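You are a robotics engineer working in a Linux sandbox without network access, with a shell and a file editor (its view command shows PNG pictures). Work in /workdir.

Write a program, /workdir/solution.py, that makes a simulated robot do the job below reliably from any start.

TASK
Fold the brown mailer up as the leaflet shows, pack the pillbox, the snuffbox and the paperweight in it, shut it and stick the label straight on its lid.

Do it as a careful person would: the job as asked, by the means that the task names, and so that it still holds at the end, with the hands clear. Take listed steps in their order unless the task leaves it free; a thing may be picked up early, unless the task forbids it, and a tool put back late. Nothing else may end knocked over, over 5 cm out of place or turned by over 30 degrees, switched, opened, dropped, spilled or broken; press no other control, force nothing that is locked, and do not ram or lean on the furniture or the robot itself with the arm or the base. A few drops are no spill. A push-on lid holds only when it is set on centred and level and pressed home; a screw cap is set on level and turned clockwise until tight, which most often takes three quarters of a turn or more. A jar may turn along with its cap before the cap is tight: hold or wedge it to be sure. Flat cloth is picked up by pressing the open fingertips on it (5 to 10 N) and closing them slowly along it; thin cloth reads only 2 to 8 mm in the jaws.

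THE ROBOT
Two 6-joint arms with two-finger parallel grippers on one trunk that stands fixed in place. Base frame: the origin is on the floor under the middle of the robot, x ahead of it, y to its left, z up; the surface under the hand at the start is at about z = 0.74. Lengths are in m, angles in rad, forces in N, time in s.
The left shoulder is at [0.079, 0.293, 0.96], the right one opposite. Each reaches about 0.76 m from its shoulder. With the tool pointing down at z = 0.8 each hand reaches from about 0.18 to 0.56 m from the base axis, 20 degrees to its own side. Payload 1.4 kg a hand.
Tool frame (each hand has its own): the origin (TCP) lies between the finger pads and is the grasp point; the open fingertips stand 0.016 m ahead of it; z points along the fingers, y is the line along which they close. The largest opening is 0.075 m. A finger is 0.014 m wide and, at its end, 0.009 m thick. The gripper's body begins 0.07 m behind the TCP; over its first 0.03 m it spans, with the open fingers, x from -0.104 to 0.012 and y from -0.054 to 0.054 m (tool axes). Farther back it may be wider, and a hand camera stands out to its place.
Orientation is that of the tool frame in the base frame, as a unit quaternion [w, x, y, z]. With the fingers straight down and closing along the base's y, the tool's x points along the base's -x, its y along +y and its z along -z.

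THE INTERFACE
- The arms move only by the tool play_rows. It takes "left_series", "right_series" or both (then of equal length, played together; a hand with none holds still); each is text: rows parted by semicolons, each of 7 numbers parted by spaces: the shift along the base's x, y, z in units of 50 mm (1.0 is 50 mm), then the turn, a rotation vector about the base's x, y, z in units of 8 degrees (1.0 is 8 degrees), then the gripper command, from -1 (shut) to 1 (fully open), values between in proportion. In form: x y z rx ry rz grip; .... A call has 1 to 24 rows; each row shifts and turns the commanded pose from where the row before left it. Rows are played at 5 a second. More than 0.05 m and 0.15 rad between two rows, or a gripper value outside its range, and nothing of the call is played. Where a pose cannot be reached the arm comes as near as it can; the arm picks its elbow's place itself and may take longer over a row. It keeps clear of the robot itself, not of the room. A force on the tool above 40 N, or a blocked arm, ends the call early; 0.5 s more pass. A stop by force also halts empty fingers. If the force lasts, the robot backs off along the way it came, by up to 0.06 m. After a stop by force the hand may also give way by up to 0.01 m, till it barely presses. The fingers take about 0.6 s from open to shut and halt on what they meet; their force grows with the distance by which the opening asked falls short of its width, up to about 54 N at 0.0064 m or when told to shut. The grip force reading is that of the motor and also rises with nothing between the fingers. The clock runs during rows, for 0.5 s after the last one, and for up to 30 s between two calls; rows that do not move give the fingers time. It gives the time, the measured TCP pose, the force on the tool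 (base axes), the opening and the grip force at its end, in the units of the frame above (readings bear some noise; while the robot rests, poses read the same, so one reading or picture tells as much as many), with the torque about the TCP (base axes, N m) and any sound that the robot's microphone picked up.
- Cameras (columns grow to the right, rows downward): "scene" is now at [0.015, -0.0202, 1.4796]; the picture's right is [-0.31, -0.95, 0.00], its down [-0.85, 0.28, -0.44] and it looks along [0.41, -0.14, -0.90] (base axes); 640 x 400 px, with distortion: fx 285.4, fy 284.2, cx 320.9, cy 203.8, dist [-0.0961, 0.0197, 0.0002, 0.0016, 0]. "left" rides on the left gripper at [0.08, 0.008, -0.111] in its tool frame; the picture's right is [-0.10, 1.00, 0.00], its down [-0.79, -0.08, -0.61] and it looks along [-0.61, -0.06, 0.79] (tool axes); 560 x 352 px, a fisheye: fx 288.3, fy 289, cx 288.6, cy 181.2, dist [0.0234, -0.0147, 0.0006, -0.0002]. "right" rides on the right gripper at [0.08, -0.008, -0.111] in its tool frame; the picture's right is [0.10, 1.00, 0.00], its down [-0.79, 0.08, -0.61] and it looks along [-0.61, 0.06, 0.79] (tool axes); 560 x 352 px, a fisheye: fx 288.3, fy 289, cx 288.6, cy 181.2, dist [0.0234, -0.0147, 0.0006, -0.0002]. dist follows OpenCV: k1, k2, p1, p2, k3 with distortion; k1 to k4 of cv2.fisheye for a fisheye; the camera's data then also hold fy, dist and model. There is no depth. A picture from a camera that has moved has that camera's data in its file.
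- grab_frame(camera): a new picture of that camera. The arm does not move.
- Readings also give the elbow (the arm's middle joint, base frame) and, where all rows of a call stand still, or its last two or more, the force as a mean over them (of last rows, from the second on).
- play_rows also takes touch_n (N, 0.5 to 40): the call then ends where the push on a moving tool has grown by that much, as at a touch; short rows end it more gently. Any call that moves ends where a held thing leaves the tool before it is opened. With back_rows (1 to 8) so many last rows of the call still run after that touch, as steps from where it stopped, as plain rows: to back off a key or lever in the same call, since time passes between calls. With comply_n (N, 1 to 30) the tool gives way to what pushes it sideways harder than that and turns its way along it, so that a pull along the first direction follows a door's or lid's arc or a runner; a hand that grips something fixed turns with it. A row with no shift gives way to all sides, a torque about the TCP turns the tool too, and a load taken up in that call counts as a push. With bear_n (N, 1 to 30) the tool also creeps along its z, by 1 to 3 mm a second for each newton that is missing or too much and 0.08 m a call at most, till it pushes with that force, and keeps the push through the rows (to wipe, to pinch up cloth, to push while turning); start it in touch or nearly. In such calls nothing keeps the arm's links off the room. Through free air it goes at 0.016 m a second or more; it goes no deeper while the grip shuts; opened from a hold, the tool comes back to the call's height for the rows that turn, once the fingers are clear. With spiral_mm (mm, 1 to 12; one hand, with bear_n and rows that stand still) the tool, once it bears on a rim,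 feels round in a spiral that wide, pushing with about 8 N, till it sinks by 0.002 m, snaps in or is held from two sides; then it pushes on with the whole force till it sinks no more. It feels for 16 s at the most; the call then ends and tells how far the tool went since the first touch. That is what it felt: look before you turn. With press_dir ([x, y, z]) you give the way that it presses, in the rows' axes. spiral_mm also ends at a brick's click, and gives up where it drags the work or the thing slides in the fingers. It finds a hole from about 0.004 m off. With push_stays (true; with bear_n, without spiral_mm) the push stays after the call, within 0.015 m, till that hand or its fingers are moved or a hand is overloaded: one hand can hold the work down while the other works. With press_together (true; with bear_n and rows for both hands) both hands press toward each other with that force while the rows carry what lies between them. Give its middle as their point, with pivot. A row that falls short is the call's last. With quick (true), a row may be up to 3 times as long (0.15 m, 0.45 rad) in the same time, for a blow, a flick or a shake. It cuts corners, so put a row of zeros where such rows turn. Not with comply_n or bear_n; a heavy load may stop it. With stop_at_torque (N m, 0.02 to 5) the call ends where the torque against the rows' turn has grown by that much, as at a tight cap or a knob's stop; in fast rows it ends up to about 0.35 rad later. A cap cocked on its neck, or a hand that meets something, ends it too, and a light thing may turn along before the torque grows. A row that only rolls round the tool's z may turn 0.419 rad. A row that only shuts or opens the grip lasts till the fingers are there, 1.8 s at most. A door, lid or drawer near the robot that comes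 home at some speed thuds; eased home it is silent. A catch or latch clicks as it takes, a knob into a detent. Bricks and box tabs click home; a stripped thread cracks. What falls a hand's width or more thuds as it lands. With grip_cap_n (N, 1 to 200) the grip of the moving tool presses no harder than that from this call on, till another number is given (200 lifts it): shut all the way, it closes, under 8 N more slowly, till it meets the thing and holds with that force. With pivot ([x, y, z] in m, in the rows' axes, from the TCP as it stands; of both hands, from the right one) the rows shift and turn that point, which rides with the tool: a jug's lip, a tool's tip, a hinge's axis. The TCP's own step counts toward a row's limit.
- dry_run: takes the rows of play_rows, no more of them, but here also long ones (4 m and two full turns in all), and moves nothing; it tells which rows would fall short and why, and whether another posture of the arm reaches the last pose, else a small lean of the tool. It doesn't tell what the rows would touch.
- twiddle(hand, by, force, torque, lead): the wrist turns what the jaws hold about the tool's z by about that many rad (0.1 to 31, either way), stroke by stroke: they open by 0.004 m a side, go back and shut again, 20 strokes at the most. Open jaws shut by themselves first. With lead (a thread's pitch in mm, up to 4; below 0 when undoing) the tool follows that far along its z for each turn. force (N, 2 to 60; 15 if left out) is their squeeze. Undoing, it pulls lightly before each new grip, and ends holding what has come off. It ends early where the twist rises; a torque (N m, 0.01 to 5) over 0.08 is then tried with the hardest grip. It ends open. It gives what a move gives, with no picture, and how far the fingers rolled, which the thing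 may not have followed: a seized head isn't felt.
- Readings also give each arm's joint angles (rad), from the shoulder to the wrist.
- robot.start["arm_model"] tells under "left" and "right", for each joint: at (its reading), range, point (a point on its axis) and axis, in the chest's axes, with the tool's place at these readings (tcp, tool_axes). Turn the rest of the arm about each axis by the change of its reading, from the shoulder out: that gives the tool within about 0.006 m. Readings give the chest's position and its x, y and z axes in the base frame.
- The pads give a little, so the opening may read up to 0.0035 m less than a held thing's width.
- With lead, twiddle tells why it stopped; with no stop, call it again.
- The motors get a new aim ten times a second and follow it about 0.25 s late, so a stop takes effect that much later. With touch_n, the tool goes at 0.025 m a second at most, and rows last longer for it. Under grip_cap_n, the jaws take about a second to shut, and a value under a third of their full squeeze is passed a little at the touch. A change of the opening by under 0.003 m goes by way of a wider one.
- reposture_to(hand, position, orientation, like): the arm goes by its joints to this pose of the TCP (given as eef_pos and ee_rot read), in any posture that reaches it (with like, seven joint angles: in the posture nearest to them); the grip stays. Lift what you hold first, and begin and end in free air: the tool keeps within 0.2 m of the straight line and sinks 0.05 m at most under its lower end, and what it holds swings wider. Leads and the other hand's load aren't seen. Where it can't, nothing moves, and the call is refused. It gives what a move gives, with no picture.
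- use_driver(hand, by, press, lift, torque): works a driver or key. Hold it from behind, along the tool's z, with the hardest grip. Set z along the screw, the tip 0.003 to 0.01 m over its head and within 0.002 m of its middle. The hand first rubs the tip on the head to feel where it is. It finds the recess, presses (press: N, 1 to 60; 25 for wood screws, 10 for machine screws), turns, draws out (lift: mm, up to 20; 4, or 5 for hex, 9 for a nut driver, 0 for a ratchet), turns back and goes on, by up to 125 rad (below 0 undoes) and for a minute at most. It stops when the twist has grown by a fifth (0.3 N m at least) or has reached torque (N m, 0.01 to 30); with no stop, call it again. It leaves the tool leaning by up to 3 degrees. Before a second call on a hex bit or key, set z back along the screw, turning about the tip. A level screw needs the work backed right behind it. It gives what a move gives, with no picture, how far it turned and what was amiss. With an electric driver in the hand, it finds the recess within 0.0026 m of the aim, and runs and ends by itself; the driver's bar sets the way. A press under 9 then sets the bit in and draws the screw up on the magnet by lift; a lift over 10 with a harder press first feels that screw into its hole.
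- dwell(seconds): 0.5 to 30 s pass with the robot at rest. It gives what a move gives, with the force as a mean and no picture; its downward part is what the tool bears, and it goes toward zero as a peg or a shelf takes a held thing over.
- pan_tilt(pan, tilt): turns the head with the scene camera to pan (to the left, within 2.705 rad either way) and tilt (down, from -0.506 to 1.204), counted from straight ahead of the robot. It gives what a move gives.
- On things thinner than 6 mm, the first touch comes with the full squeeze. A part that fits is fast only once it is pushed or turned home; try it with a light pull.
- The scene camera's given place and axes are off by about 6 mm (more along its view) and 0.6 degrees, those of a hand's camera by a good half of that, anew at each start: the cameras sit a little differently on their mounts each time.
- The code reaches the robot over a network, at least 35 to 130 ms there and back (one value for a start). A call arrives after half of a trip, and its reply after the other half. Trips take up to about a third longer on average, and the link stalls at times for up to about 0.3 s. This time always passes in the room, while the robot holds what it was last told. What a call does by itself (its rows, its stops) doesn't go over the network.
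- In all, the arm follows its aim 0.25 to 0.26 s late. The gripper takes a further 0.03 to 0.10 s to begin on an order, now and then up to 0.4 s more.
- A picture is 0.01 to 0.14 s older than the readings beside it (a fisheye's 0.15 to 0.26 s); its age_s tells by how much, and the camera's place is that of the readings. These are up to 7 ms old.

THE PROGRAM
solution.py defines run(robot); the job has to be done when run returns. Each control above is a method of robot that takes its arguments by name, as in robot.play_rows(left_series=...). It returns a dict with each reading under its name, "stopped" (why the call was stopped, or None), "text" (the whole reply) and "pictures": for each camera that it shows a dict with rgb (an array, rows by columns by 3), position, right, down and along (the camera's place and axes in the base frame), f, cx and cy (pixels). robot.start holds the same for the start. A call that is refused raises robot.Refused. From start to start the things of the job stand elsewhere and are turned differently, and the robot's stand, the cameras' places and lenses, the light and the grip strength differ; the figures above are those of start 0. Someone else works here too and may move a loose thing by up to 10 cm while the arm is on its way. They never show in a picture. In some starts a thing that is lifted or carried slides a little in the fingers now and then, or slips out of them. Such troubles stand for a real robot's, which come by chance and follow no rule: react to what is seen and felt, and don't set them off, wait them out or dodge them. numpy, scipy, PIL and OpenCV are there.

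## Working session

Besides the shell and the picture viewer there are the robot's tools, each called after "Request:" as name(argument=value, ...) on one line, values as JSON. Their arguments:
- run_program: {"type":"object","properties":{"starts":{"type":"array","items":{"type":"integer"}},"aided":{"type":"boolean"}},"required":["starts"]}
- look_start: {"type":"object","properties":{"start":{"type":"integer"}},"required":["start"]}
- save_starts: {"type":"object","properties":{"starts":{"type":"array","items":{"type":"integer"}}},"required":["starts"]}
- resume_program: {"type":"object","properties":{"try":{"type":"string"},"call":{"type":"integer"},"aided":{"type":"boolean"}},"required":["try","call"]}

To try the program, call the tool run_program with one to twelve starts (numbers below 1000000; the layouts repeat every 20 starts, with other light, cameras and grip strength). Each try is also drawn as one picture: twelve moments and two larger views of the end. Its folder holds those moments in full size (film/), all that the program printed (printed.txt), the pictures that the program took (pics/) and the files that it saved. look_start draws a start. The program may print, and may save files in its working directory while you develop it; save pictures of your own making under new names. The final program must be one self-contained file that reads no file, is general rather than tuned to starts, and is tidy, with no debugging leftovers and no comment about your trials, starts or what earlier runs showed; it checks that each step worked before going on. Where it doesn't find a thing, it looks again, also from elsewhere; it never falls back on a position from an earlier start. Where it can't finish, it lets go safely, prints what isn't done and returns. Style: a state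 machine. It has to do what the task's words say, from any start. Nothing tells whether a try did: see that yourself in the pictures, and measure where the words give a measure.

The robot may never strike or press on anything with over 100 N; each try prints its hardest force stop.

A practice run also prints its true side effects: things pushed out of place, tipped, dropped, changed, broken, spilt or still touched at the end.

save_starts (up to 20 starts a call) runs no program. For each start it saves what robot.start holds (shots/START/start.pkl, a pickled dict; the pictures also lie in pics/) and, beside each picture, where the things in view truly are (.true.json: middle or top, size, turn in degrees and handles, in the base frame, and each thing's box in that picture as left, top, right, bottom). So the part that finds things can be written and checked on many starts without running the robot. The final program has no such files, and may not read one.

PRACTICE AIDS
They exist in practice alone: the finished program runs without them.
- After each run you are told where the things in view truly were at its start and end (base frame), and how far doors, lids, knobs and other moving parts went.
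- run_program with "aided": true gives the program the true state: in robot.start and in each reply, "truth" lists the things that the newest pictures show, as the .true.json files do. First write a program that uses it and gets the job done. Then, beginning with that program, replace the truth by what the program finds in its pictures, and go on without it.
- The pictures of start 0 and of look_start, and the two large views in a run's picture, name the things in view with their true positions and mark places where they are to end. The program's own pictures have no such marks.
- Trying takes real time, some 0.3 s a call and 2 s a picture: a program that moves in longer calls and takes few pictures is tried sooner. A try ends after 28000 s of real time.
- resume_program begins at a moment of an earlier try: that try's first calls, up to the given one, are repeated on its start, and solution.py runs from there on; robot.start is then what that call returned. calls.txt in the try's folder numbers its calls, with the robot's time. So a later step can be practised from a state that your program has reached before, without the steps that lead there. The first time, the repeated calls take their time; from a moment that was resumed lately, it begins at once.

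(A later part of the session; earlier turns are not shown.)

```bash
cd /workdir; python3 dev/replay.py 097_start1007 1007 387 546 2>&1 | cut -c1-170; for d in runs/096_start*; do grep -a -B3 "roll_side" $d/log.txt | grep -a "^== " | cut -d: -f2- | sed 's/[LR][FB]e=[0-9]* //g' | tr '\n' ';'; echo; done | cut -c1-220
```

```text
find_blank left 8 res [0.4 0.5 1.1 0.2 1.  0.8 0.5 0.7] mount [ 2.5 -2.3 -3.2 -0.  -0.   0.2] err [-23.6   8.4  -1.    0.2  -0.9  -0.2   0.4  -0.2   0.5  -3.6   0.3   0. 
left 8 res [0.4 0.5 1.1 0.2 1.  0.8 0.5 0.7] mount [ 2.5 -2.3 -3.2 -0.  -0.   0.2] err [-23.6   8.4  -1.    0.2  -0.9  -0.2   0.4  -0.2   0.5  -3.6   0.3   0. ]
right 8 res [0.6 0.7 0.8 0.3 1.1 0.9 0.7 0.8] mount [ 1.8  3.4 -5.8  0.  -0.  -0.1] err [ 1.1  9.6 -2.6 -0.2 -1.1 -0.1 -0.2  0.2  0.7  3.1  0.9 -0.7]
find_label clear_table clear_table     109 q224  (284.8 -22.6 -4.7)
clear_table     118 q230  (300.2 19.5 -1.1)
centre_blank     136 q212 B=27 (299.5 20.0 -1.1)
lift_back_wall     150 q219 B=92 lid=15 LBe=-22 RBe=-22 (299.4 19.1 -1.2)
raise_back_wall     159 q225 B=89 lid=12 LBe=-22 RBe=-22 (416.4 29.6 -0.5)
make_room     179 q215 B=80 lid=12 LBe=-20 RBe=-19 (459.8 25.5 -2.6)
lift_front_wall     187 q219 B=80 lid=11 LBe=-19 RBe=-19 (416.8 31.2 -1.0)
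make_room     207 q238 F=48 B=80 lid=10 LBe=-19 RBe=-18 (404.3 28.8 -1.5)
lift_front_wall     221 q319 F=85 B=80 lid=10 LFe=-6 LBe=-18 RFe=-7 RBe=-18 (404.6 28.8 -1.4)
raise_front_wall     235 q309 F=87 B=80 lid=10 LFe=-13 LBe=-18 RFe=-13 RBe=-17 (405.1 28.8 -1.4)
raise_front_wall     254 q333 F=83 B=83 lid=12 LFe=-12 LBe=-18 RFe=88 RBe=88 (404.8 30.2 -1.1)
fold_ears     272 q356 F=82 B=79 lid=11 LFe=88 LBe=86 RFe=89 RBe=88 (404.7 29.2 -1.4)
fold_ears     287 q334 F=88 B=87 lid=10 (405.3 29.0 -1.3)
fold_sides     299 q337 F=88 B=87 lid=11 Rt=18 (406.3 28.7 -1.0)
fold_sides     311 q324 F=88 B=87 lid=11 Ro=45 Rt=23 Ri=-7 (406.5 28.3 -1.2)
fold_sides     335 q332 F=88 B=86 lid=10 Ro=51 Rt=52 Ri=44 (419.5 25.6 -5.7)
fold_sides     349 q333 F=88 B=87 lid=10 Ro=51 Rt=52 Ri=44 (419.2 26.7 -5.6)
fold_sides     363 q331 F=88 B=87 lid=10 Ro=51 Rt=52 Ri=43 (419.8 26.2 -5.6)
fold_sides     390 q318 F=88 B=88 lid=11 Ro=90 Rt=86 Ri=102 (439.6 26.6 -8.1)
fold_sides     399 q311 F=88 B=88 lid=10 (413.3 29.8 0.1)
fold_sides     411 q308 F=88 B=88 lid=10 Lt=18 (413.1 29.9 -0.5)
fold_sides     423 q295 F=88 B=88 lid=10 Lo=45 Lt=20 (412.8 29.7 -0.5)
fold_sides     437 q294 F=91 B=88 lid=10 Lo=45 Lt=20 (412.7 29.8 -0.5)
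fold_sides     460 q262 F=91 B=87 lid=10 Lo=51 Lt=48 Li=10 (484.6 -51.3 19.3)
    465 q291 F=91 B=87 lid=11 Lo=50 Lt=48 Li=11 (484.5 -52.8 19.2)
fold_sides     474 q306 F=87 B=86 lid=10 Lo=50 Lt=48 Li=11 (410.0 30.4 0.1)
fold_sides     488 q293 F=90 B=87 lid=11 Lo=50 Lt=48 Li=11 (407.6 31.1 1.1)
fold_sides     514 q307 F=87 B=87 lid=12 Lo=52 Lt=48 Li=65 (425.2 34.8 5.0)
fold_sides     528 q305 F=91 B=86 lid=12 Lo=52 Lt=48 Li=64 (424.9 34.0 5.0)
fold_sides     549 q282 F=91 B=86 lid=12 Lo=89 Lt=89 Li=99 (432.7 33.2 7.5)
fold_sides     563 q279 F=91 B=85 lid=13 Lw=3 (431.9 32.6 7.3)
pack_things     581 q284 F=91 B=85 lid=13 Lw=4 (438.2 30.8 7.3)
pack_things     590 q290 F=90 B=85 lid=13 Lw=4 (412.5 29.6 0.1)
pack_things     608 q285 F=90 B=84 lid=13 Lw=4 (414.6 32.4 -2.1)
pack_things     629 q291 F=90 B=84 lid=13 Lw=4 (414.7 32.7 -2.0)
pack_things     647 q291 F=91 B=84 lid=14 Lw=4 (414.7 32.4 -2.1)
pack_things pack_things     658 q300 F=90 B=84 lid=14 Lw=4 (390.8 2.1 -0.1)
place_box     672 q316 F=90 B=83 lid=12 Lw=82 (387.9 4.4 2.9)
fold_wings     686 q323 F=90 B=83 lid=12 tuck=-4 Lw=83 Rw=86 (385.9 1.1 0.6)
fold_wings     699 q335 F=90 B=82 lid=16 tuck=37 Lw=83 Rw=86 (391.3 2.6 0.4)
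fold_tuck     716 q282 F=89 B=92 lid=89 tuck=86 (408.0 -16.4 -11.5)
shut_lid     724 q288 F=89 B=91 lid=88 tuck=86 (393.0 0.1 0.5)
shut_lid     734 q351 F=90 B=91 lid=56 tuck=4 (430.7 28.4 5.7)
shut_lid     742 q354 F=90 B=91 lid=56 tuck=4 (392.7 -2.0 0.3)
shut_lid     760 q354 F=89 B=91 lid=56 (384.6 -1.3 0.4)
shut_lid     776 q351 F=89 B=91 lid=56 (378.0 3.0 -1.8)
shut_lid Traceback (most recent call last):
  File "/workdir/dev/replay.py", line 39, in <module>
    if __name__=='__main__': replay(sys.argv[1],int(sys.argv[2]),[int(a) for a in sys.argv[3:]])
                             ~~~~~~^^^^^^^^^^^^^^^^^^^^^^^^^^^^^^^^^^^^^^^^^^^^^^^^^^^^^^^^^^^^^
  File "/workdir/dev/replay.py", line 32, in replay
    k=f.k; name=state.__name__; state=state()
                                      ~~~~~^^
  File "<string>", line 2529, in shut_lid
  File "<string>", line 1684, in close_lid
  File "<string>", line 1673, in stand_stop
  File "<string>", line 1111, in hold_down
  File "<string>", line 505, in swing
  File "<string>", line 482, in turn_joints
OutOfReach: the left hand cannot reach [0.5 0.  0.8]
 F=87 B=89 lid=2 Rw=1 Ro=45 Rt=14 Ri=1 | (410.0 11.3 1.5); F=86 B=88 lid=2 Lo=44 Lt=18 Li=4 Rw=1 Ro=90 Rt=86 Ri=94 | (414.9 10.3 -1.2);
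 F=86 B=86 lid=1 Rw=1 Ro=45 Rt=13 Ri=1 | (437.0 -5.0 1.9); F=89 B=86 Lo=45 Lt=15 Li=1 Rw=1 Ro=90 Rt=84 Ri=95 | (422.7 -4.6 0.3);
 F=87 B=88 lid=3 tuck=-1 Rw=1 Ro=44 Rt=20 Ri=1 | (416.0 7.8 0.0); F=87 B=88 lid=3 tuck=-1 Lo=45 Lt=18 Li=1 Rw=1 Ro=90 Rt=86 Ri=93 | (422.0 6.2 -3.1);
 F=87 B=89 lid=1 Rw=1 Ro=44 Rt=18 Ri=3 | (417.0 49.1 1.2); F=86 B=88 Lo=46 Lt=16 Li=1 Rw=1 Ro=90 Rt=83 Ri=96 | (428.0 42.2 -1.2);
 F=87 B=88 lid=8 tuck=-1 Rw=1 Ro=44 Rt=22 Ri=3 | (423.0 28.4 -2.0); F=87 B=87 lid=8 Lo=45 Lt=14 Li=1 Rw=1 Ro=90 Rt=84 Ri=96 | (434.3 29.4 -6.5);
 F=86 B=88 tuck=-1 Rw=1 Ro=31 Rt=24 Ri=2 | (421.0 140.9 1.5); F=86 B=88 tuck=-1 Lo=45 Lt=18 Li=1 Rw=1 Ro=90 Rt=82 Ri=97 | (429.1 140.2 -2.5);
 F=88 B=89 lid=1 Rw=1 Ro=45 Rt=17 Ri=4 | (424.0 -7.8 2.0); F=88 B=89 Lo=44 Lt=18 Li=1 Rw=1 Ro=90 Rt=82 Ri=97 | (431.5 -2.8 -0.4);
 F=85 B=85 tuck=-1 Rw=4 Ro=43 Rt=22 Ri=1 | (415.0 122.6 0.4); F=86 B=86 tuck=-1 Lo=46 Lt=13 Li=1 Rw=3 Ro=90 Rt=80 Ri=99 | (420.4 119.6 -1.6);
 F=86 B=88 tuck=-1 Rw=2 Ro=42 Rt=24 Ri=1 | (428.0 124.7 0.8); F=86 B=88 tuck=-1 Lo=46 Lt=16 Li=1 Rw=2 Ro=90 Rt=84 Ri=95 | (433.0 120.3 -2.4);
 F=87 B=90 lid=3 tuck=-1 Rw=1 Ro=44 Rt=16 Ri=1 | (422.0 23.1 0.4); F=87 B=89 tuck=-1 Lw=-1 Lo=45 Lt=18 Li=1 Rw=1 Ro=90 Rt=83 Ri=96 | (435.3 22.1 -3.9);
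 F=87 B=88 lid=1 tuck=-1 Rw=2 Ro=44 Rt=21 Ri=1 | (406.1 44.7 1.9); F=86 B=88 tuck=-1 Lo=45 Lt=16 Li=1 Rw=2 Ro=90 Rt=80 Ri=99 | (409.4 44.9 0.2);
 F=86 B=88 lid=1 Rw=1 Ro=44 Rt=15 Ri=3 | (423.0 0.2 0.0); F=87 B=89 lid=2 Rw=2 Ro=51 Rt=56 Ri=62 | (410.0 1.4 0.0); F=87 B=88 lid=1 Lo=43 Lt=23 Li=1 Rw=1 Ro=90 Rt=85 Ri=94 | (418.3 -0.7 -3.2);
```

```bash
cd /workdir; ls; wc -l src/*.py
```

```text
dev
old
pics
runs
shots
solution.py
src
start0
v
   374 src/a_base.py
   250 src/b_rig.py
    72 src/c0_model.py
    96 src/c_blank.py
   214 src/c_fit.py
    58 src/d_calib.py
   127 src/e_moves.py
   153 src/f_walls.py
   156 src/g_sides.py
   211 src/h_lid.py
   104 src/i_find.py
   133 src/i_things.py
   112 src/j_label.py
   142 src/j_zeyes.py
   394 src/k_job.py
  2596 total
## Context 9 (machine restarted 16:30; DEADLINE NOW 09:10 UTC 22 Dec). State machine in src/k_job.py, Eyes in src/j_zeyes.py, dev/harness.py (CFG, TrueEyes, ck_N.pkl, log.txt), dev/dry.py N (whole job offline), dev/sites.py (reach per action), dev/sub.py
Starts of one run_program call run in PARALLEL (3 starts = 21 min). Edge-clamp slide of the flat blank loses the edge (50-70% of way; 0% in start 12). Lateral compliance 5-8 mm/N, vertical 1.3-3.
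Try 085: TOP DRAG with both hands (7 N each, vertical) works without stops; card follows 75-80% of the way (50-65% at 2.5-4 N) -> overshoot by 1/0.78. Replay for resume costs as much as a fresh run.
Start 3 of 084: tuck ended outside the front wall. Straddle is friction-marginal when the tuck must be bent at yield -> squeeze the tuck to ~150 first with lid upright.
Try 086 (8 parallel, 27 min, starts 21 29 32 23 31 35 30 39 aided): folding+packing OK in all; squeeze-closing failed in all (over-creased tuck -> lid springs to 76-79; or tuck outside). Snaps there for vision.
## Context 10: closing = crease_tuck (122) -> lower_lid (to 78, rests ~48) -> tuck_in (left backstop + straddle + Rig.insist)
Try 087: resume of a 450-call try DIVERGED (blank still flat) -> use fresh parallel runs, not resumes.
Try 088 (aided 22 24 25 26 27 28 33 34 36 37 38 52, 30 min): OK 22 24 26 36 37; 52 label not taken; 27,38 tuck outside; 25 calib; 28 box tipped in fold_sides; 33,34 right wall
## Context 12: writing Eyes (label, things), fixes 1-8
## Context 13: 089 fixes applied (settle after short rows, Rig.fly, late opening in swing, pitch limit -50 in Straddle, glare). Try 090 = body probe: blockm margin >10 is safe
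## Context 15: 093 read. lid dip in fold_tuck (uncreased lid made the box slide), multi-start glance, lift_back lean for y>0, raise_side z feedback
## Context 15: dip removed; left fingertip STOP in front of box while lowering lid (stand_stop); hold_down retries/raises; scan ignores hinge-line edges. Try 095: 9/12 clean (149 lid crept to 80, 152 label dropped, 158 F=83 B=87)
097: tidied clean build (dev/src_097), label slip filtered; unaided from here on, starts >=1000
```

```bash
cd /workdir; cat src/c0_model.py src/f_walls.py src/g_sides.py
```

```text
# -------------------------------------------------------------- the mailer

# The mailer's frame lies under the middle of its floor: u towards the lid, v to the left, z up.
CARD = 2.8
WALL_U, LID_U, TUCK_U = 51.5, 106.1, 206.1
EAR_V, WING_V, OUTER_V, TOP_V, INNER_V, TIP_V = 94.9, 87.0, 98.4, 153.3, 160.1, 213.9
LID_LENGTH, LID_HEIGHT = TUCK_U - LID_U, LID_U - WALL_U + CARD / 2

Panel = namedtuple('Panel', 'parent hinge axis outline')


def make_panels():
    """Each panel as it lies in the flat blank (mm); a positive angle folds it up."""
    def mirrored(half):
        return half + [(u, -v) for u, v in half[::-1]]

    panels = {
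        'floor': (None, (0, 0), EX, mirrored([(WALL_U, OUTER_V), (-WALL_U, OUTER_V)])),
        'front': ('floor', (-WALL_U, 0), EY, mirrored([(-WALL_U, EAR_V), (-106.7, EAR_V)])),
        'back': ('floor', (WALL_U, 0), -EY, mirrored([(LID_U, EAR_V), (WALL_U, EAR_V)])),
        'lid': ('back', (LID_U, 0), -EY, mirrored([(TUCK_U, WING_V), (LID_U, WING_V)])),
        'tuck': ('lid', (TUCK_U, 0), -EY, mirrored([(256.2, 61), (250, 77), (235, 82.9), (TUCK_U, 82.9)]))}
    ear = [(104.5, EAR_V), (103.6, 118.7), (88.6, 142.9), (55, 142.9), (55, EAR_V)]
    wing = [(200, WING_V), (184.5, 133.6), (152.3, 133.6), (132.4, 121.2), (116, 105), (108.5, WING_V)]
    sided = {
        'front ear': ('front', EAR_V, [(-u, v) for u, v in ear[::-1]]),
        'back ear': ('back', EAR_V, ear),
        'wing': ('lid', WING_V, wing),
        'outer': ('floor', OUTER_V, [(52.9, OUTER_V), (52.9, TOP_V), (-52.9, TOP_V), (-52.9, OUTER_V)]),
        'top': ('outer', TOP_V, [(49, TOP_V), (49, INNER_V), (-49, INNER_V), (-49, TOP_V)]),
        'inner': ('top', INNER_V, [(48.9, INNER_V), (46.3, TIP_V), (-46.3, TIP_V), (-48.9, INNER_V)])}
    for hand, side in SIDE.items():
        for name, (parent, hinge, outline) in sided.items():
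            parent = f'{hand} {parent}' if parent in sided else parent
            outline = [(u, side * v) for u, v in outline[::side]]
            panels[f'{hand} {name}'] = (parent, (0, side * hinge), side * EX, outline)
    return {name: Panel(parent, np.r_[hinge, CARD / 2] * MM, axis, np.c_[outline, [CARD / 2] * len(outline)] * MM)
            for name, (parent, hinge, axis, outline) in panels.items()}


PANELS = make_panels()


class Mailer:
    """Where the mailer stands and how far each of its hinges is folded (degrees)."""

    def __init__(self, pose, angles=()):
        self.pose = pose
        self.angles = dict.fromkeys(PANELS, 0.0) | dict(angles)

    def __getitem__(self, name):
        return self.angles[name]

    def folded(self, angles):
        return Mailer(self.pose, self.angles | angles)

    def placed(self, pose):
        return Mailer(pose, self.angles)

    def side(self, hand):
        return Side(self.pose, hand)

    def panel_poses(self):
        """For each panel, the placement that takes it from the flat blank to where it is."""
        poses = {None: self.pose}
        for name, panel in PANELS.items():
            R = about(panel.axis, self[name])
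            poses[name] = poses[panel.parent] * Pose(panel.hinge - R @ panel.hinge, R)
        del poses[None]
        return poses


# ------------------------------------------------- front and back walls

class Flap:
    """A flap in a Side's terms. Unfolded, it runs from the point `hinge` along `out`; it folds towards `up`."""

    def __init__(self, hinge, out, radius, up=EZ, along=EY):
        self.hinge, self.out, self.radius = np.array(hinge, float), np.array(out, float), radius
        self.up, self.along = up, along

    def radial(self, angle):
        return self.out * cosd(angle) + self.up * sind(angle)

    def point(self, angle, radius=None, behind=0.0):
        """A point on the flap, by default on its edge, or a little behind its outer face."""
        return self.hinge + (radius or self.radius) * self.radial(angle) - behind * self.radial(angle + 90)

    def push(self, angle, bend, bite=0.0):
        """A force from its parts round the hinge and towards it."""
        return bend * self.radial(angle + 90) - bite * self.radial(angle)


def ear_flap(wall, angle):
    """The ear of the front or back wall, with that wall at this angle."""
    way = 1 if wall == 'back' else -1
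    wall = Flap((way * WALL_U, EAR_V, CARD / 2), way * EX, 55)
    return Flap(wall.hinge, EY, 48, wall.radial(angle + 90), wall.radial(angle))


def lift_edge(rig, side, flap, att, bite, bend, top, rest=0.0, roll=15, slant=0.0):
    """Push on a flap's cut edge with the side of a fingertip, carry the edge up by friction, and let it back.

    Tells whether the edge stayed on the fingertip.
    """
    att = np.array(att, float)
    foot = flap.point(rest) * (1, 1, 0) + side.reach(att, -flap.out) * flap.out + (side.reach(att, -EZ) - 1) * EZ
    stroke(rig, side.hand, [side.leg(foot + 8 * flap.out + 10 * EZ, att), side.leg(foot + 5 * flap.out, att, -1.5 * EZ),
                            side.leg(foot - 2 * flap.out, att, -3 * flap.out - 1.5 * EZ),
                            side.leg(foot, att, slant * EY - 0.85 * bite * flap.out - 1.5 * EZ)], 0.04)
    offset = side.local(rig.tip(side.hand).p) - flap.point(rest)
    angles = np.r_[rest + np.array([0, 4, 8, 13]), np.linspace(rest + 20, top, int((top - rest) / 10))]
    legs = []
    for angle in angles:
        share = min((angle - rest) / 16, 1)
        push = flap.push(angle, bend * share, bite) + slant * cosd(angle) * EY
        legs.append(side.leg(flap.point(angle) + offset, att + np.r_[0, flap.out[:2]] * roll * share, push))
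    stroke(rig, side.hand, legs)
    held = rig.is_near(side.hand, [rig.row[side.hand]], 0.022)
    back = np.linspace(top, 0.45 * top, 4)
    legs = [side.leg(flap.point(angle) + offset + k * 4 * flap.out, att) for k, angle in enumerate(back)]
    stroke(rig, side.hand, legs + [side.leg(flap.point(back[-1]) + offset + 28 * flap.out, att)], 0.1)
    return held


def lift_back(rig, mailer):
    """Hold the floor down and lift lid and back wall by the edge of a wing, till the wall keeps a bend."""
    left, right = mailer.side('left'), mailer.side('right')
    att = (-45, -12, np.interp(mailer.pose.p[1], (0.02, 0.14), (15, 27)))
    wing, rest = Flap((WALL_U, 104, CARD / 2), EX, 143), mailer['back']
    rows = rig.swing('right', right.pose((150, 200, 120), att), 0)
    rig.play({'right': rows + rig.swing('right', right.pose((212, 104, 60), att), after=rows[-1])})
    hold_down(rig, left, (8, 0, 3), (90, -8, 35), 22)
    if rest > 5 or any(lift_edge(rig, right, wing, att, bite, 2.5, 36, slant=-1.5) for bite in (6, 7, 8)):
        lift_edge(rig, right, wing, att, 4, 2.5, 74, max(rest, 8), slant=-1.2)
    rig.move('right', [right.pose((190, 170, 130), att)], 0.12)
    rig.play({'left': let_up(rig, 'left', (0, 0.03, 0.06))})


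def press_over(rig, side, flap, way, rest, top, hold):
    """Hook a fingertip behind a raised flap, press the flap over to `top`, hold it there and let it back.

    At some angles of the flap, the way gives: the tip's distance from the hinge, behind the flap and along the hinge,
    the bending moment, the share of the force that goes towards the hinge, and the hand's attitude.
    """
    def leg(angle, push=True, clear=0.0, wide=0.0):
        radius, behind, w, moment, bite, *att = (np.interp(angle, list(way), part) for part in zip(*way.values()))
        force = moment / (radius * MM) * np.clip((angle - rest) / 35, 0, 1)
        point = flap.point(angle, radius + wide, behind) + w * flap.along
        point -= clear * unit(flap.radial(angle + 90) * (1, 1, 0))
        return side.leg(point, att, flap.push(angle, force, bite * force + 0.7) * push)

    def drawn(pose):
        return pose * Pose((0, 0, -0.06))

    first = leg(rest, False, 14, 6).pose
    rig.approach(side.hand, drawn(first), 0, [first])
    stroke(rig, side.hand, [leg(angle) for angle in np.linspace(rest, top, 2 + int((top - rest) / 10))])
    rig.robot.dwell(seconds=hold)
    legs = [leg(angle, False) for angle in np.linspace(top - 10, 100, 4)] + [leg(88, False, 3), leg(78, False, 8)]
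    stroke(rig, side.hand, legs + [drawn(legs[-1].pose)], 0.1)


BACK_WAY = {10: (150, 17, 86, 0.33, 0.3, -70, 0, 30, 0),
            36: (137, 37, 84, 0.33, 0.3, -70, 0, 30, 0),
            60: (122, 30, 82, 0.33, 0.3, -70, 0, 30, 0),
            90: (105, 15, 76, 0.33, 0.6, -70, 6, 30, 0),
            108: (78, 9, 70, 0.33, 0.9, -70, 16, 32, 0),
            122: (55, 7, 66, 0.34, 0.9, -70, 16, 28, 0),
            135: (51, 6, 66, 0.38, 0.5, -70, 10, 20, 0),
            155: (49, 5, 66, 0.64, 0.3, -70, 0, 12, 0)}
FRONT_WAY = {44: (47, 15, -78, 0.33, 0.1, 70, 0, 41, -9),
             70: (43, 10, -78, 0.33, 0.1, 70, 0, 41, -12),
             90: (42, 7, -78, 0.33, 0.15, 70, 0, 41, -15),
             132: (44, 6, -78, 0.38, 0.2, 70, 0, 41, -9),
             155: (45, 5, -78, 0.6, 0.2, 70, 0, 41, -6)}


def press_back(rig, mailer):
    """Fold the back wall far over the floor, so that it springs back to upright."""
    hold_down(rig, mailer.side('left'), (-10, 172, 3), tilted(97, 42), 22, 60)
    press_over(rig, mailer.side('right'), Flap((WALL_U, 0, CARD / 2), EX, 143), BACK_WAY, mailer['back'], 160, 8)
    rig.play({'left': let_up(rig, 'left', (0, 0.03, 0.08))})


def press_front(rig, mailer, more):
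    """Fold the front wall far over the floor, so that it springs back to upright."""
    right, att = mailer.side('right'), (70, 0, 41)
    hold_down(rig, mailer.side('left'), (-8, 182, 3), tilted(92, 32), 22, 60)
    rig.play({'right': rig.swing('right', right.pose((-110, 40, 130), att), 0)})
    press_over(rig, right, Flap((-WALL_U, 0, CARD / 2), -EX, 55.2), FRONT_WAY, mailer['front'] - 3, 161 + more, 10)
    rig.play({'left': let_up(rig, 'left', (0, 0.03, 0.08))})
    rig.move('right', [right.pose((-110, 60, 140), att)], 0.12)


def lift_front(rig, mailer):
    """Tip the blank back by its lid, pinch the raised front wall and bend it up against the table."""
    tipper, pincher, back = mailer.side('left'), mailer.side('right'), min(mailer['back'], 82)
    lid, att = Flap((WALL_U, 35, 1.4), EX, 118), (80, -38, 20)
    tips = [tipper.leg(lid.point(back - a, behind=-1.4 - tipper.reach(att, EX)), att) for a in (-10, 0, 8, 16, 23.5)]
    lean, gap, wall = 42, 50, Flap((-WALL_U, 65, 1.4), -EX, 16)
    jaws, across = (90, 0, 15, -lean), np.array([cosd(lean), 0, sind(lean)]) * gap / 2
    under = wall.point(90 - lean)
    before = under + (-52, 0, 8) + across
    rig.approach('right', pincher.pose(before + (10, 20, 70), jaws), gap * MM, [pincher.leg(before, jaws)])
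    aside = tips[0].pose.shifted(tipper.vector((-15, 130, 20)) * MM)
    rig.approach('left', aside, 0, tips[:1], 0.12)
    rig.move('left', tips[1:], 0.04)
    rig.move('right', [pincher.leg(under + across, jaws)], 0.04)

    def leg(angle, bend=1.0):
        return Leg(pincher.pose(wall.point(angle), jaws[:3] + (angle - 90,)), None,
                   pincher.wrench(-3.5 * bend * EZ, wall.hinge + 103 * EX - wall.point(angle)))

    rig.move('left', tips[-2:-1], 0.04)
    rig.move('right', [pincher.leg(under + across / 2, jaws, gap=gap / 2), leg(90 - lean)._replace(gap=0)], 0.02)
    rig.move('left', tips[-3::-1] + [aside], 0.12)
    rig.play({'left': rig.swing('left', PARK['left'])})
    rig.move('right', [leg(a) for a in (52, 60, 70, 80, 92)], 0.04, 25)
    rig.robot.dwell(seconds=3)
    rig.move('right', [leg(80, 0.5), leg(65, 0), leg(55, 0)], 0.04, 25)
    rig.grip('right', 0.02)
    rig.move('right', [pincher.pose(wall.point(55, 75) + 10 * EZ, jaws[:3] + (-35,))], 0.08)


# ------------------------------------------------------ ears and side walls

EAR_WAY = {'front': {-20: (42, 9, 8, 0.07, 0.5, -75, -20, 15, 0),
                     20: (41, 9, 9, 0.07, 0.7, -75, -20, 17, 0),
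                     45: (39, 9, 10, 0.07, 0.6, -75, -18, 20, 0),
                     90: (37, 6, 12, 0.08, 0.3, -75, -5, 22, 0),
                     125: (35, 8, 14, 0.08, 0.2, -80, 4, 26, 0),
                     160: (35, 9, 14, 0.09, 0.2, -80, 6, 27, 0)},
           'back': {-20: (42, 22, 13, 0.06, 0.5, -40, -28, 37, 0),
                    0: (40, 18, 13, 0.06, 0.5, -40, -28, 35, 0),
                    45: (37, 8, 13, 0.06, 0.4, -42, -35, 34, 0),
                    90: (35, 7, 14, 0.07, 0.2, -55, -38, 25, 0),
                    125: (35, 8, 15, 0.08, 0.2, -68, -36, 10, 0),
                    150: (35, 8, 15, 0.08, 0.2, -70, -36, 5, 0)}}
EAR_TOP, EAR_WALL = {'front': 134, 'back': 142}, {'front': 90, 'back': 80}


def fold_ears(rig, mailer, hand, walls, more):
    """Sweep one side's ears of these walls far into the box, so that they spring back to square."""
    side = mailer.side(hand)
    hold_down(rig, mailer.side(OTHER[hand]), (-3, 180, 3), tilted(108, 16), 18, 50)
    for wall in walls:
        flap, rest = ear_flap(wall, min(mailer[wall], EAR_WALL[wall])), min(mailer[f'{hand} {wall} ear'], 60)
        press_over(rig, side, flap, EAR_WAY[wall], rest, EAR_TOP[wall] + more, 5)
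        rig.move(hand, [side.pose((-40, 190, 130), (-30, -10, 25))], 0.15)
    rig.play({OTHER[hand]: let_up(rig, OTHER[hand], 0.09 * EZ)})


SIDE_U, ROLL_REACH = 3, 28
SIDE_FLAP = Flap((SIDE_U, OUTER_V, CARD / 2), EY, TIP_V + 2 - OUTER_V)
# Each stop: the strip's angle, how much its bending shortens it, the push towards its hinge, the hand's lean.
CREASE = [(3, 0, 5.3, -3), (8, 0.3, 5.3, -8), (14, 1, 5.3, -14), (21, 2.5, 5.3, -20), (29, 3.3, 5.3, -22),
          (34, 3.5, 5.3, -20)]
RAISE = [(7, 0.5, 3.5, 8), (12, 1, 4, 9), (18, 2, 4, 11), (25, 3, 3.5, 13), (33, 4, 2.8, 16), (42, 5, 2, 19),
         (52, 6, 1.2, 22), (64, 7, 0.6, 24), (76, 8, 0.4, 26), (88, 9, 0.4, 26), (100, 10, 0.4, 26)]
# Each stop: the arguments of roll_leg.
ROLL = [(22, 32, 29, 30, None, 0, 0), (45, 34, 31, 32, None, 0.5, 0), (65, 38, 33, 34, None, 1.5, 0),
        (82, 42, 34, 36, 12, 1.8, 0.6), (92, 52, 35, 36, 24, 2.5, 2), (92, 76, 35, 30, 8, 2.5, 5),
        (92, 95, 36, 22, 0, 2.5, 6), (92, 120, 37, 12, -1, 2.5, 5.5), (92, 145, 37, 4, -1, 2, 3),
        (92, 160, 37, 1, -1, 2, 2)]


def hold_floor(rig, side):
    hold_down(rig, side, (-1, 39, 3), (96, -15, 29), 16, above=(0, 0, 90))


def leave_floor(rig, side):
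    stops = [((-1, 55, 35), (96, -15, 32)), ((-10, 95, 100), (96, -15, 36)), ((-20, 190, 150), (70, -10, 25))]
    rig.move(side.hand, [Leg(None, push=NO_PUSH)] + [side.pose(*stop) for stop in stops], 0.15)


def crease_side(rig, side):
    """Lift a flat side strip by its cut edge, so that it keeps a kink and its edge stays off the table."""
    att, down = (0, -23, 0), -1.2 * EZ
    foot = SIDE_FLAP.point(0) * (1, 1, 0) + side.reach(att, -EY) * EY + (side.reach(att, -EZ) - 0.3) * EZ
    rig.play({side.hand: rig.swing(side.hand, side.pose(foot + (0, 15, 60), att), 0)})
    legs = [side.leg(foot + (0, 7, 10), att), side.leg(foot + 3 * EY, att, down),
            side.leg(foot - 2 * EY, att, down - 3 * EY)]
    stroke(rig, side.hand, legs + [side.leg(foot - EY, att, down + (rub, -4.5, 0)) for rub in (3, -3, 0)], 0.04)
    offset = side.local(rig.tip(side.hand).p) - SIDE_FLAP.point(0)
    legs = [side.leg(SIDE_FLAP.point(angle, SIDE_FLAP.radius - short) + offset, (0, -23, lean),
                     SIDE_FLAP.push(angle, 1.6 * min(1, angle / 20), bite)) for angle, short, bite, lean in CREASE]
    stroke(rig, side.hand, legs)
    rig.robot.dwell(seconds=1.5)
    stroke(rig, side.hand, [legs[3]._replace(push=NO_PUSH), side.pose(SIDE_FLAP.point(12) + 16 * EY, att)], 0.08)


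def strip_point(outer, bend, reach=TIP_V - INNER_V, behind=0.0):
    """A point by a side wall's inner panel, `reach` from its hinge, with the wall folded by these angles."""
    strip = Flap((SIDE_U, OUTER_V, CARD / 2), EY, TOP_V - OUTER_V)
    hinge = strip.point(outer) + (INNER_V - TOP_V) * strip.radial(outer + min(0.8 * bend, 92))
    return hinge + reach * strip.radial(outer + bend) - behind * strip.radial(outer + bend + 90)


def raise_side(rig, side, edge, lower):
    """Carry a side strip's kinked edge up on a fingertip till the wall nearly stands, and let it spring back.

    The fingertip meets the edge `lower` mm farther down than usual.
    """
    _, out, up = edge - SIDE_FLAP.hinge
    start = np.clip(np.degrees(np.arctan2(up, out)) - 5, RAISE[0][0], 40)
    keys = [[np.interp(start, next(zip(*RAISE)), part) for part in zip(*RAISE)]]
    keys += [key for key in RAISE if key[0] > start + 3]
    att, first = (0, -20, keys[0][3]), SIDE_FLAP.point(start, SIDE_FLAP.radius - keys[0][1])
    foot = first + (side.reach(att, -EY) - 1.5) * EY - 9 * EZ
    foot[2] = max(foot[2] - lower, 3)
    rig.approach(side.hand, side.pose(foot + (0, 22, 35), att), 0, [side.pose(foot + (0, 12, 2), att)], 0.06)
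    foot += (rig.aimed(side.hand).p - rig.tip(side.hand).p)[2] / MM * EZ
    stroke(rig, side.hand, [side.leg(foot + 8 * EY, att), side.leg(foot, att, -3.5 * EY)], 0.06)
    offset = side.local(rig.tip(side.hand).p) - first
    legs = [side.leg(SIDE_FLAP.point(angle, SIDE_FLAP.radius - short) + offset * (1, 1, 1 - angle / 130),
                     (0, -20 - max(0, angle - 46) / 5, lean),
                     SIDE_FLAP.push(angle, 1.6 * min(1, (angle - start + 2) / 14), bite))
            for angle, short, bite, lean in keys]
    stroke(rig, side.hand, legs)
    rig.robot.dwell(seconds=2)
    way_back = [leg._replace(push=NO_PUSH) for leg in legs[-2:-7:-1]]
    stroke(rig, side.hand, way_back + [way_back[-1].pose.shifted(side.vector((0, 8, -5)) * MM)], 0.1)


def roll_leg(side, outer, bend, back, lean, clear, inward, down):
    """The inner fingertip on the inner panel's back, the other one `clear` of the upright wall, or shut."""
    axes = side.box.R @ about(EX, -side.sign * lean) @ attitude(0, back, 180)
    point = strip_point(outer, bend, ROLL_REACH, 4.8)
    gap = 0 if clear is None else max(0, (OUTER_V + CARD / 2 + clear - point[1]) / cosd(lean) - 3.3)
    shift = axes[:, 1] * side.sign * (gap / 2 + 3.3) + 3 * axes[:, 2]
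    pose = Pose(side.pose(point, (0, 0, 0)).p + shift * MM, axes)
    return Leg(pose, gap * MM, side.wrench((0.4 * down, -inward, -down)))


def roll_side(rig, side, edge, again):
    """Roll a raised side strip over the ears and squeeze its tab along the floor into the slot."""
    legs = [roll_leg(side, *key) for key in ROLL[4 * again:]]
    first = legs[0].pose.shifted(side.vector((0, 25, -6) if again else (0, max(12, edge[1] - 160), 0)) * MM)
    rig.approach(side.hand, first * Pose((0, 0, -0.07)), 0.07 * again, [first])
    stroke(rig, side.hand, legs[:-2])
    rig.robot.dwell(seconds=4)
    stroke(rig, side.hand, legs[-2:])


def lock_side(rig, side):
    """Squeeze a rolled wall, and rock the hand so that the inner finger drives the tab down, till it clicks."""
    def leg(lean, down=0.0, twist=0.0, gap=0, z=26):
        plain = side.leg((SIDE_U, EAR_V + 0.5, z), (0, -35, lean), (0.2 * down, 0, -down), gap)
        return plain._replace(push=plain.push + np.r_[0, 0, 0, side.box.R @ EX * side.sign * twist])

    rig.move(side.hand, [leg(0)])
    rig.grip(side.hand, 0)
    leave_floor(rig, Side(side.box, OTHER[side.hand]))
    for lean, twist in ((-3, 1.0), (-7, 1.6), (-12, 1.6), (-17, 1.6), (-21, 1.8)):
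        if not rig.clicked:
            rig.move(side.hand, [leg(lean, 10, twist)])
    gap = 22 if rig.clicked else 70
    rig.grip(side.hand, 0, grip_cap_n=22)
    rig.move(side.hand, [leg(-3, 4)])
    rig.grip(side.hand, 0.016)
    rig.move(side.hand, [leg(0, gap=gap, z=30)], grip_cap_n=200)
    rig.move(side.hand, [side.leg((SIDE_U - 25, EAR_V, 100), (0, -33, 0))], 0.1)


def nudge_walls(rig, side, back):
    """Push the front wall and pull the back wall upright, where the friction in their creases keeps them."""
    att = (0, -20, 15)
    front = np.array([-WALL_U - CARD / 2 - side.reach(att, EX), 60, 46])
    rig.approach(side.hand, side.pose(front + (-25, 10, 45), att), 0, [side.leg(front - 20 * EX, att)])
    stroke(rig, side.hand, [side.leg(front + 2 * EX, att, 3 * EX)], 0.03)
    stroke(rig, side.hand, [side.leg(front - 12 * EX, att)], 0.02)
    hook, wing = (-10, -15, 42), Flap((WALL_U, 116, CARD / 2), EX, 108)
    behind, out = wing.point(back, behind=22), 42 * EY
    way_round = [side.pose(point, hook) for point in ((0, 165, 125), behind + out, behind)]
    rig.move(side.hand, [side.pose(front + (-25, 30, 45), att)] + way_round, 0.15)
    stroke(rig, side.hand, [side.leg(wing.point(98, behind=7), hook, -0.7 * EX)], 0.05)
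    stroke(rig, side.hand, [side.leg(wing.point(84, behind=12), hook)], 0.025)
    rig.move(side.hand, [side.pose(wing.point(84, behind=12) + out, hook), side.pose((3, 220, 90), (0, -20, 20))], 0.15)
```

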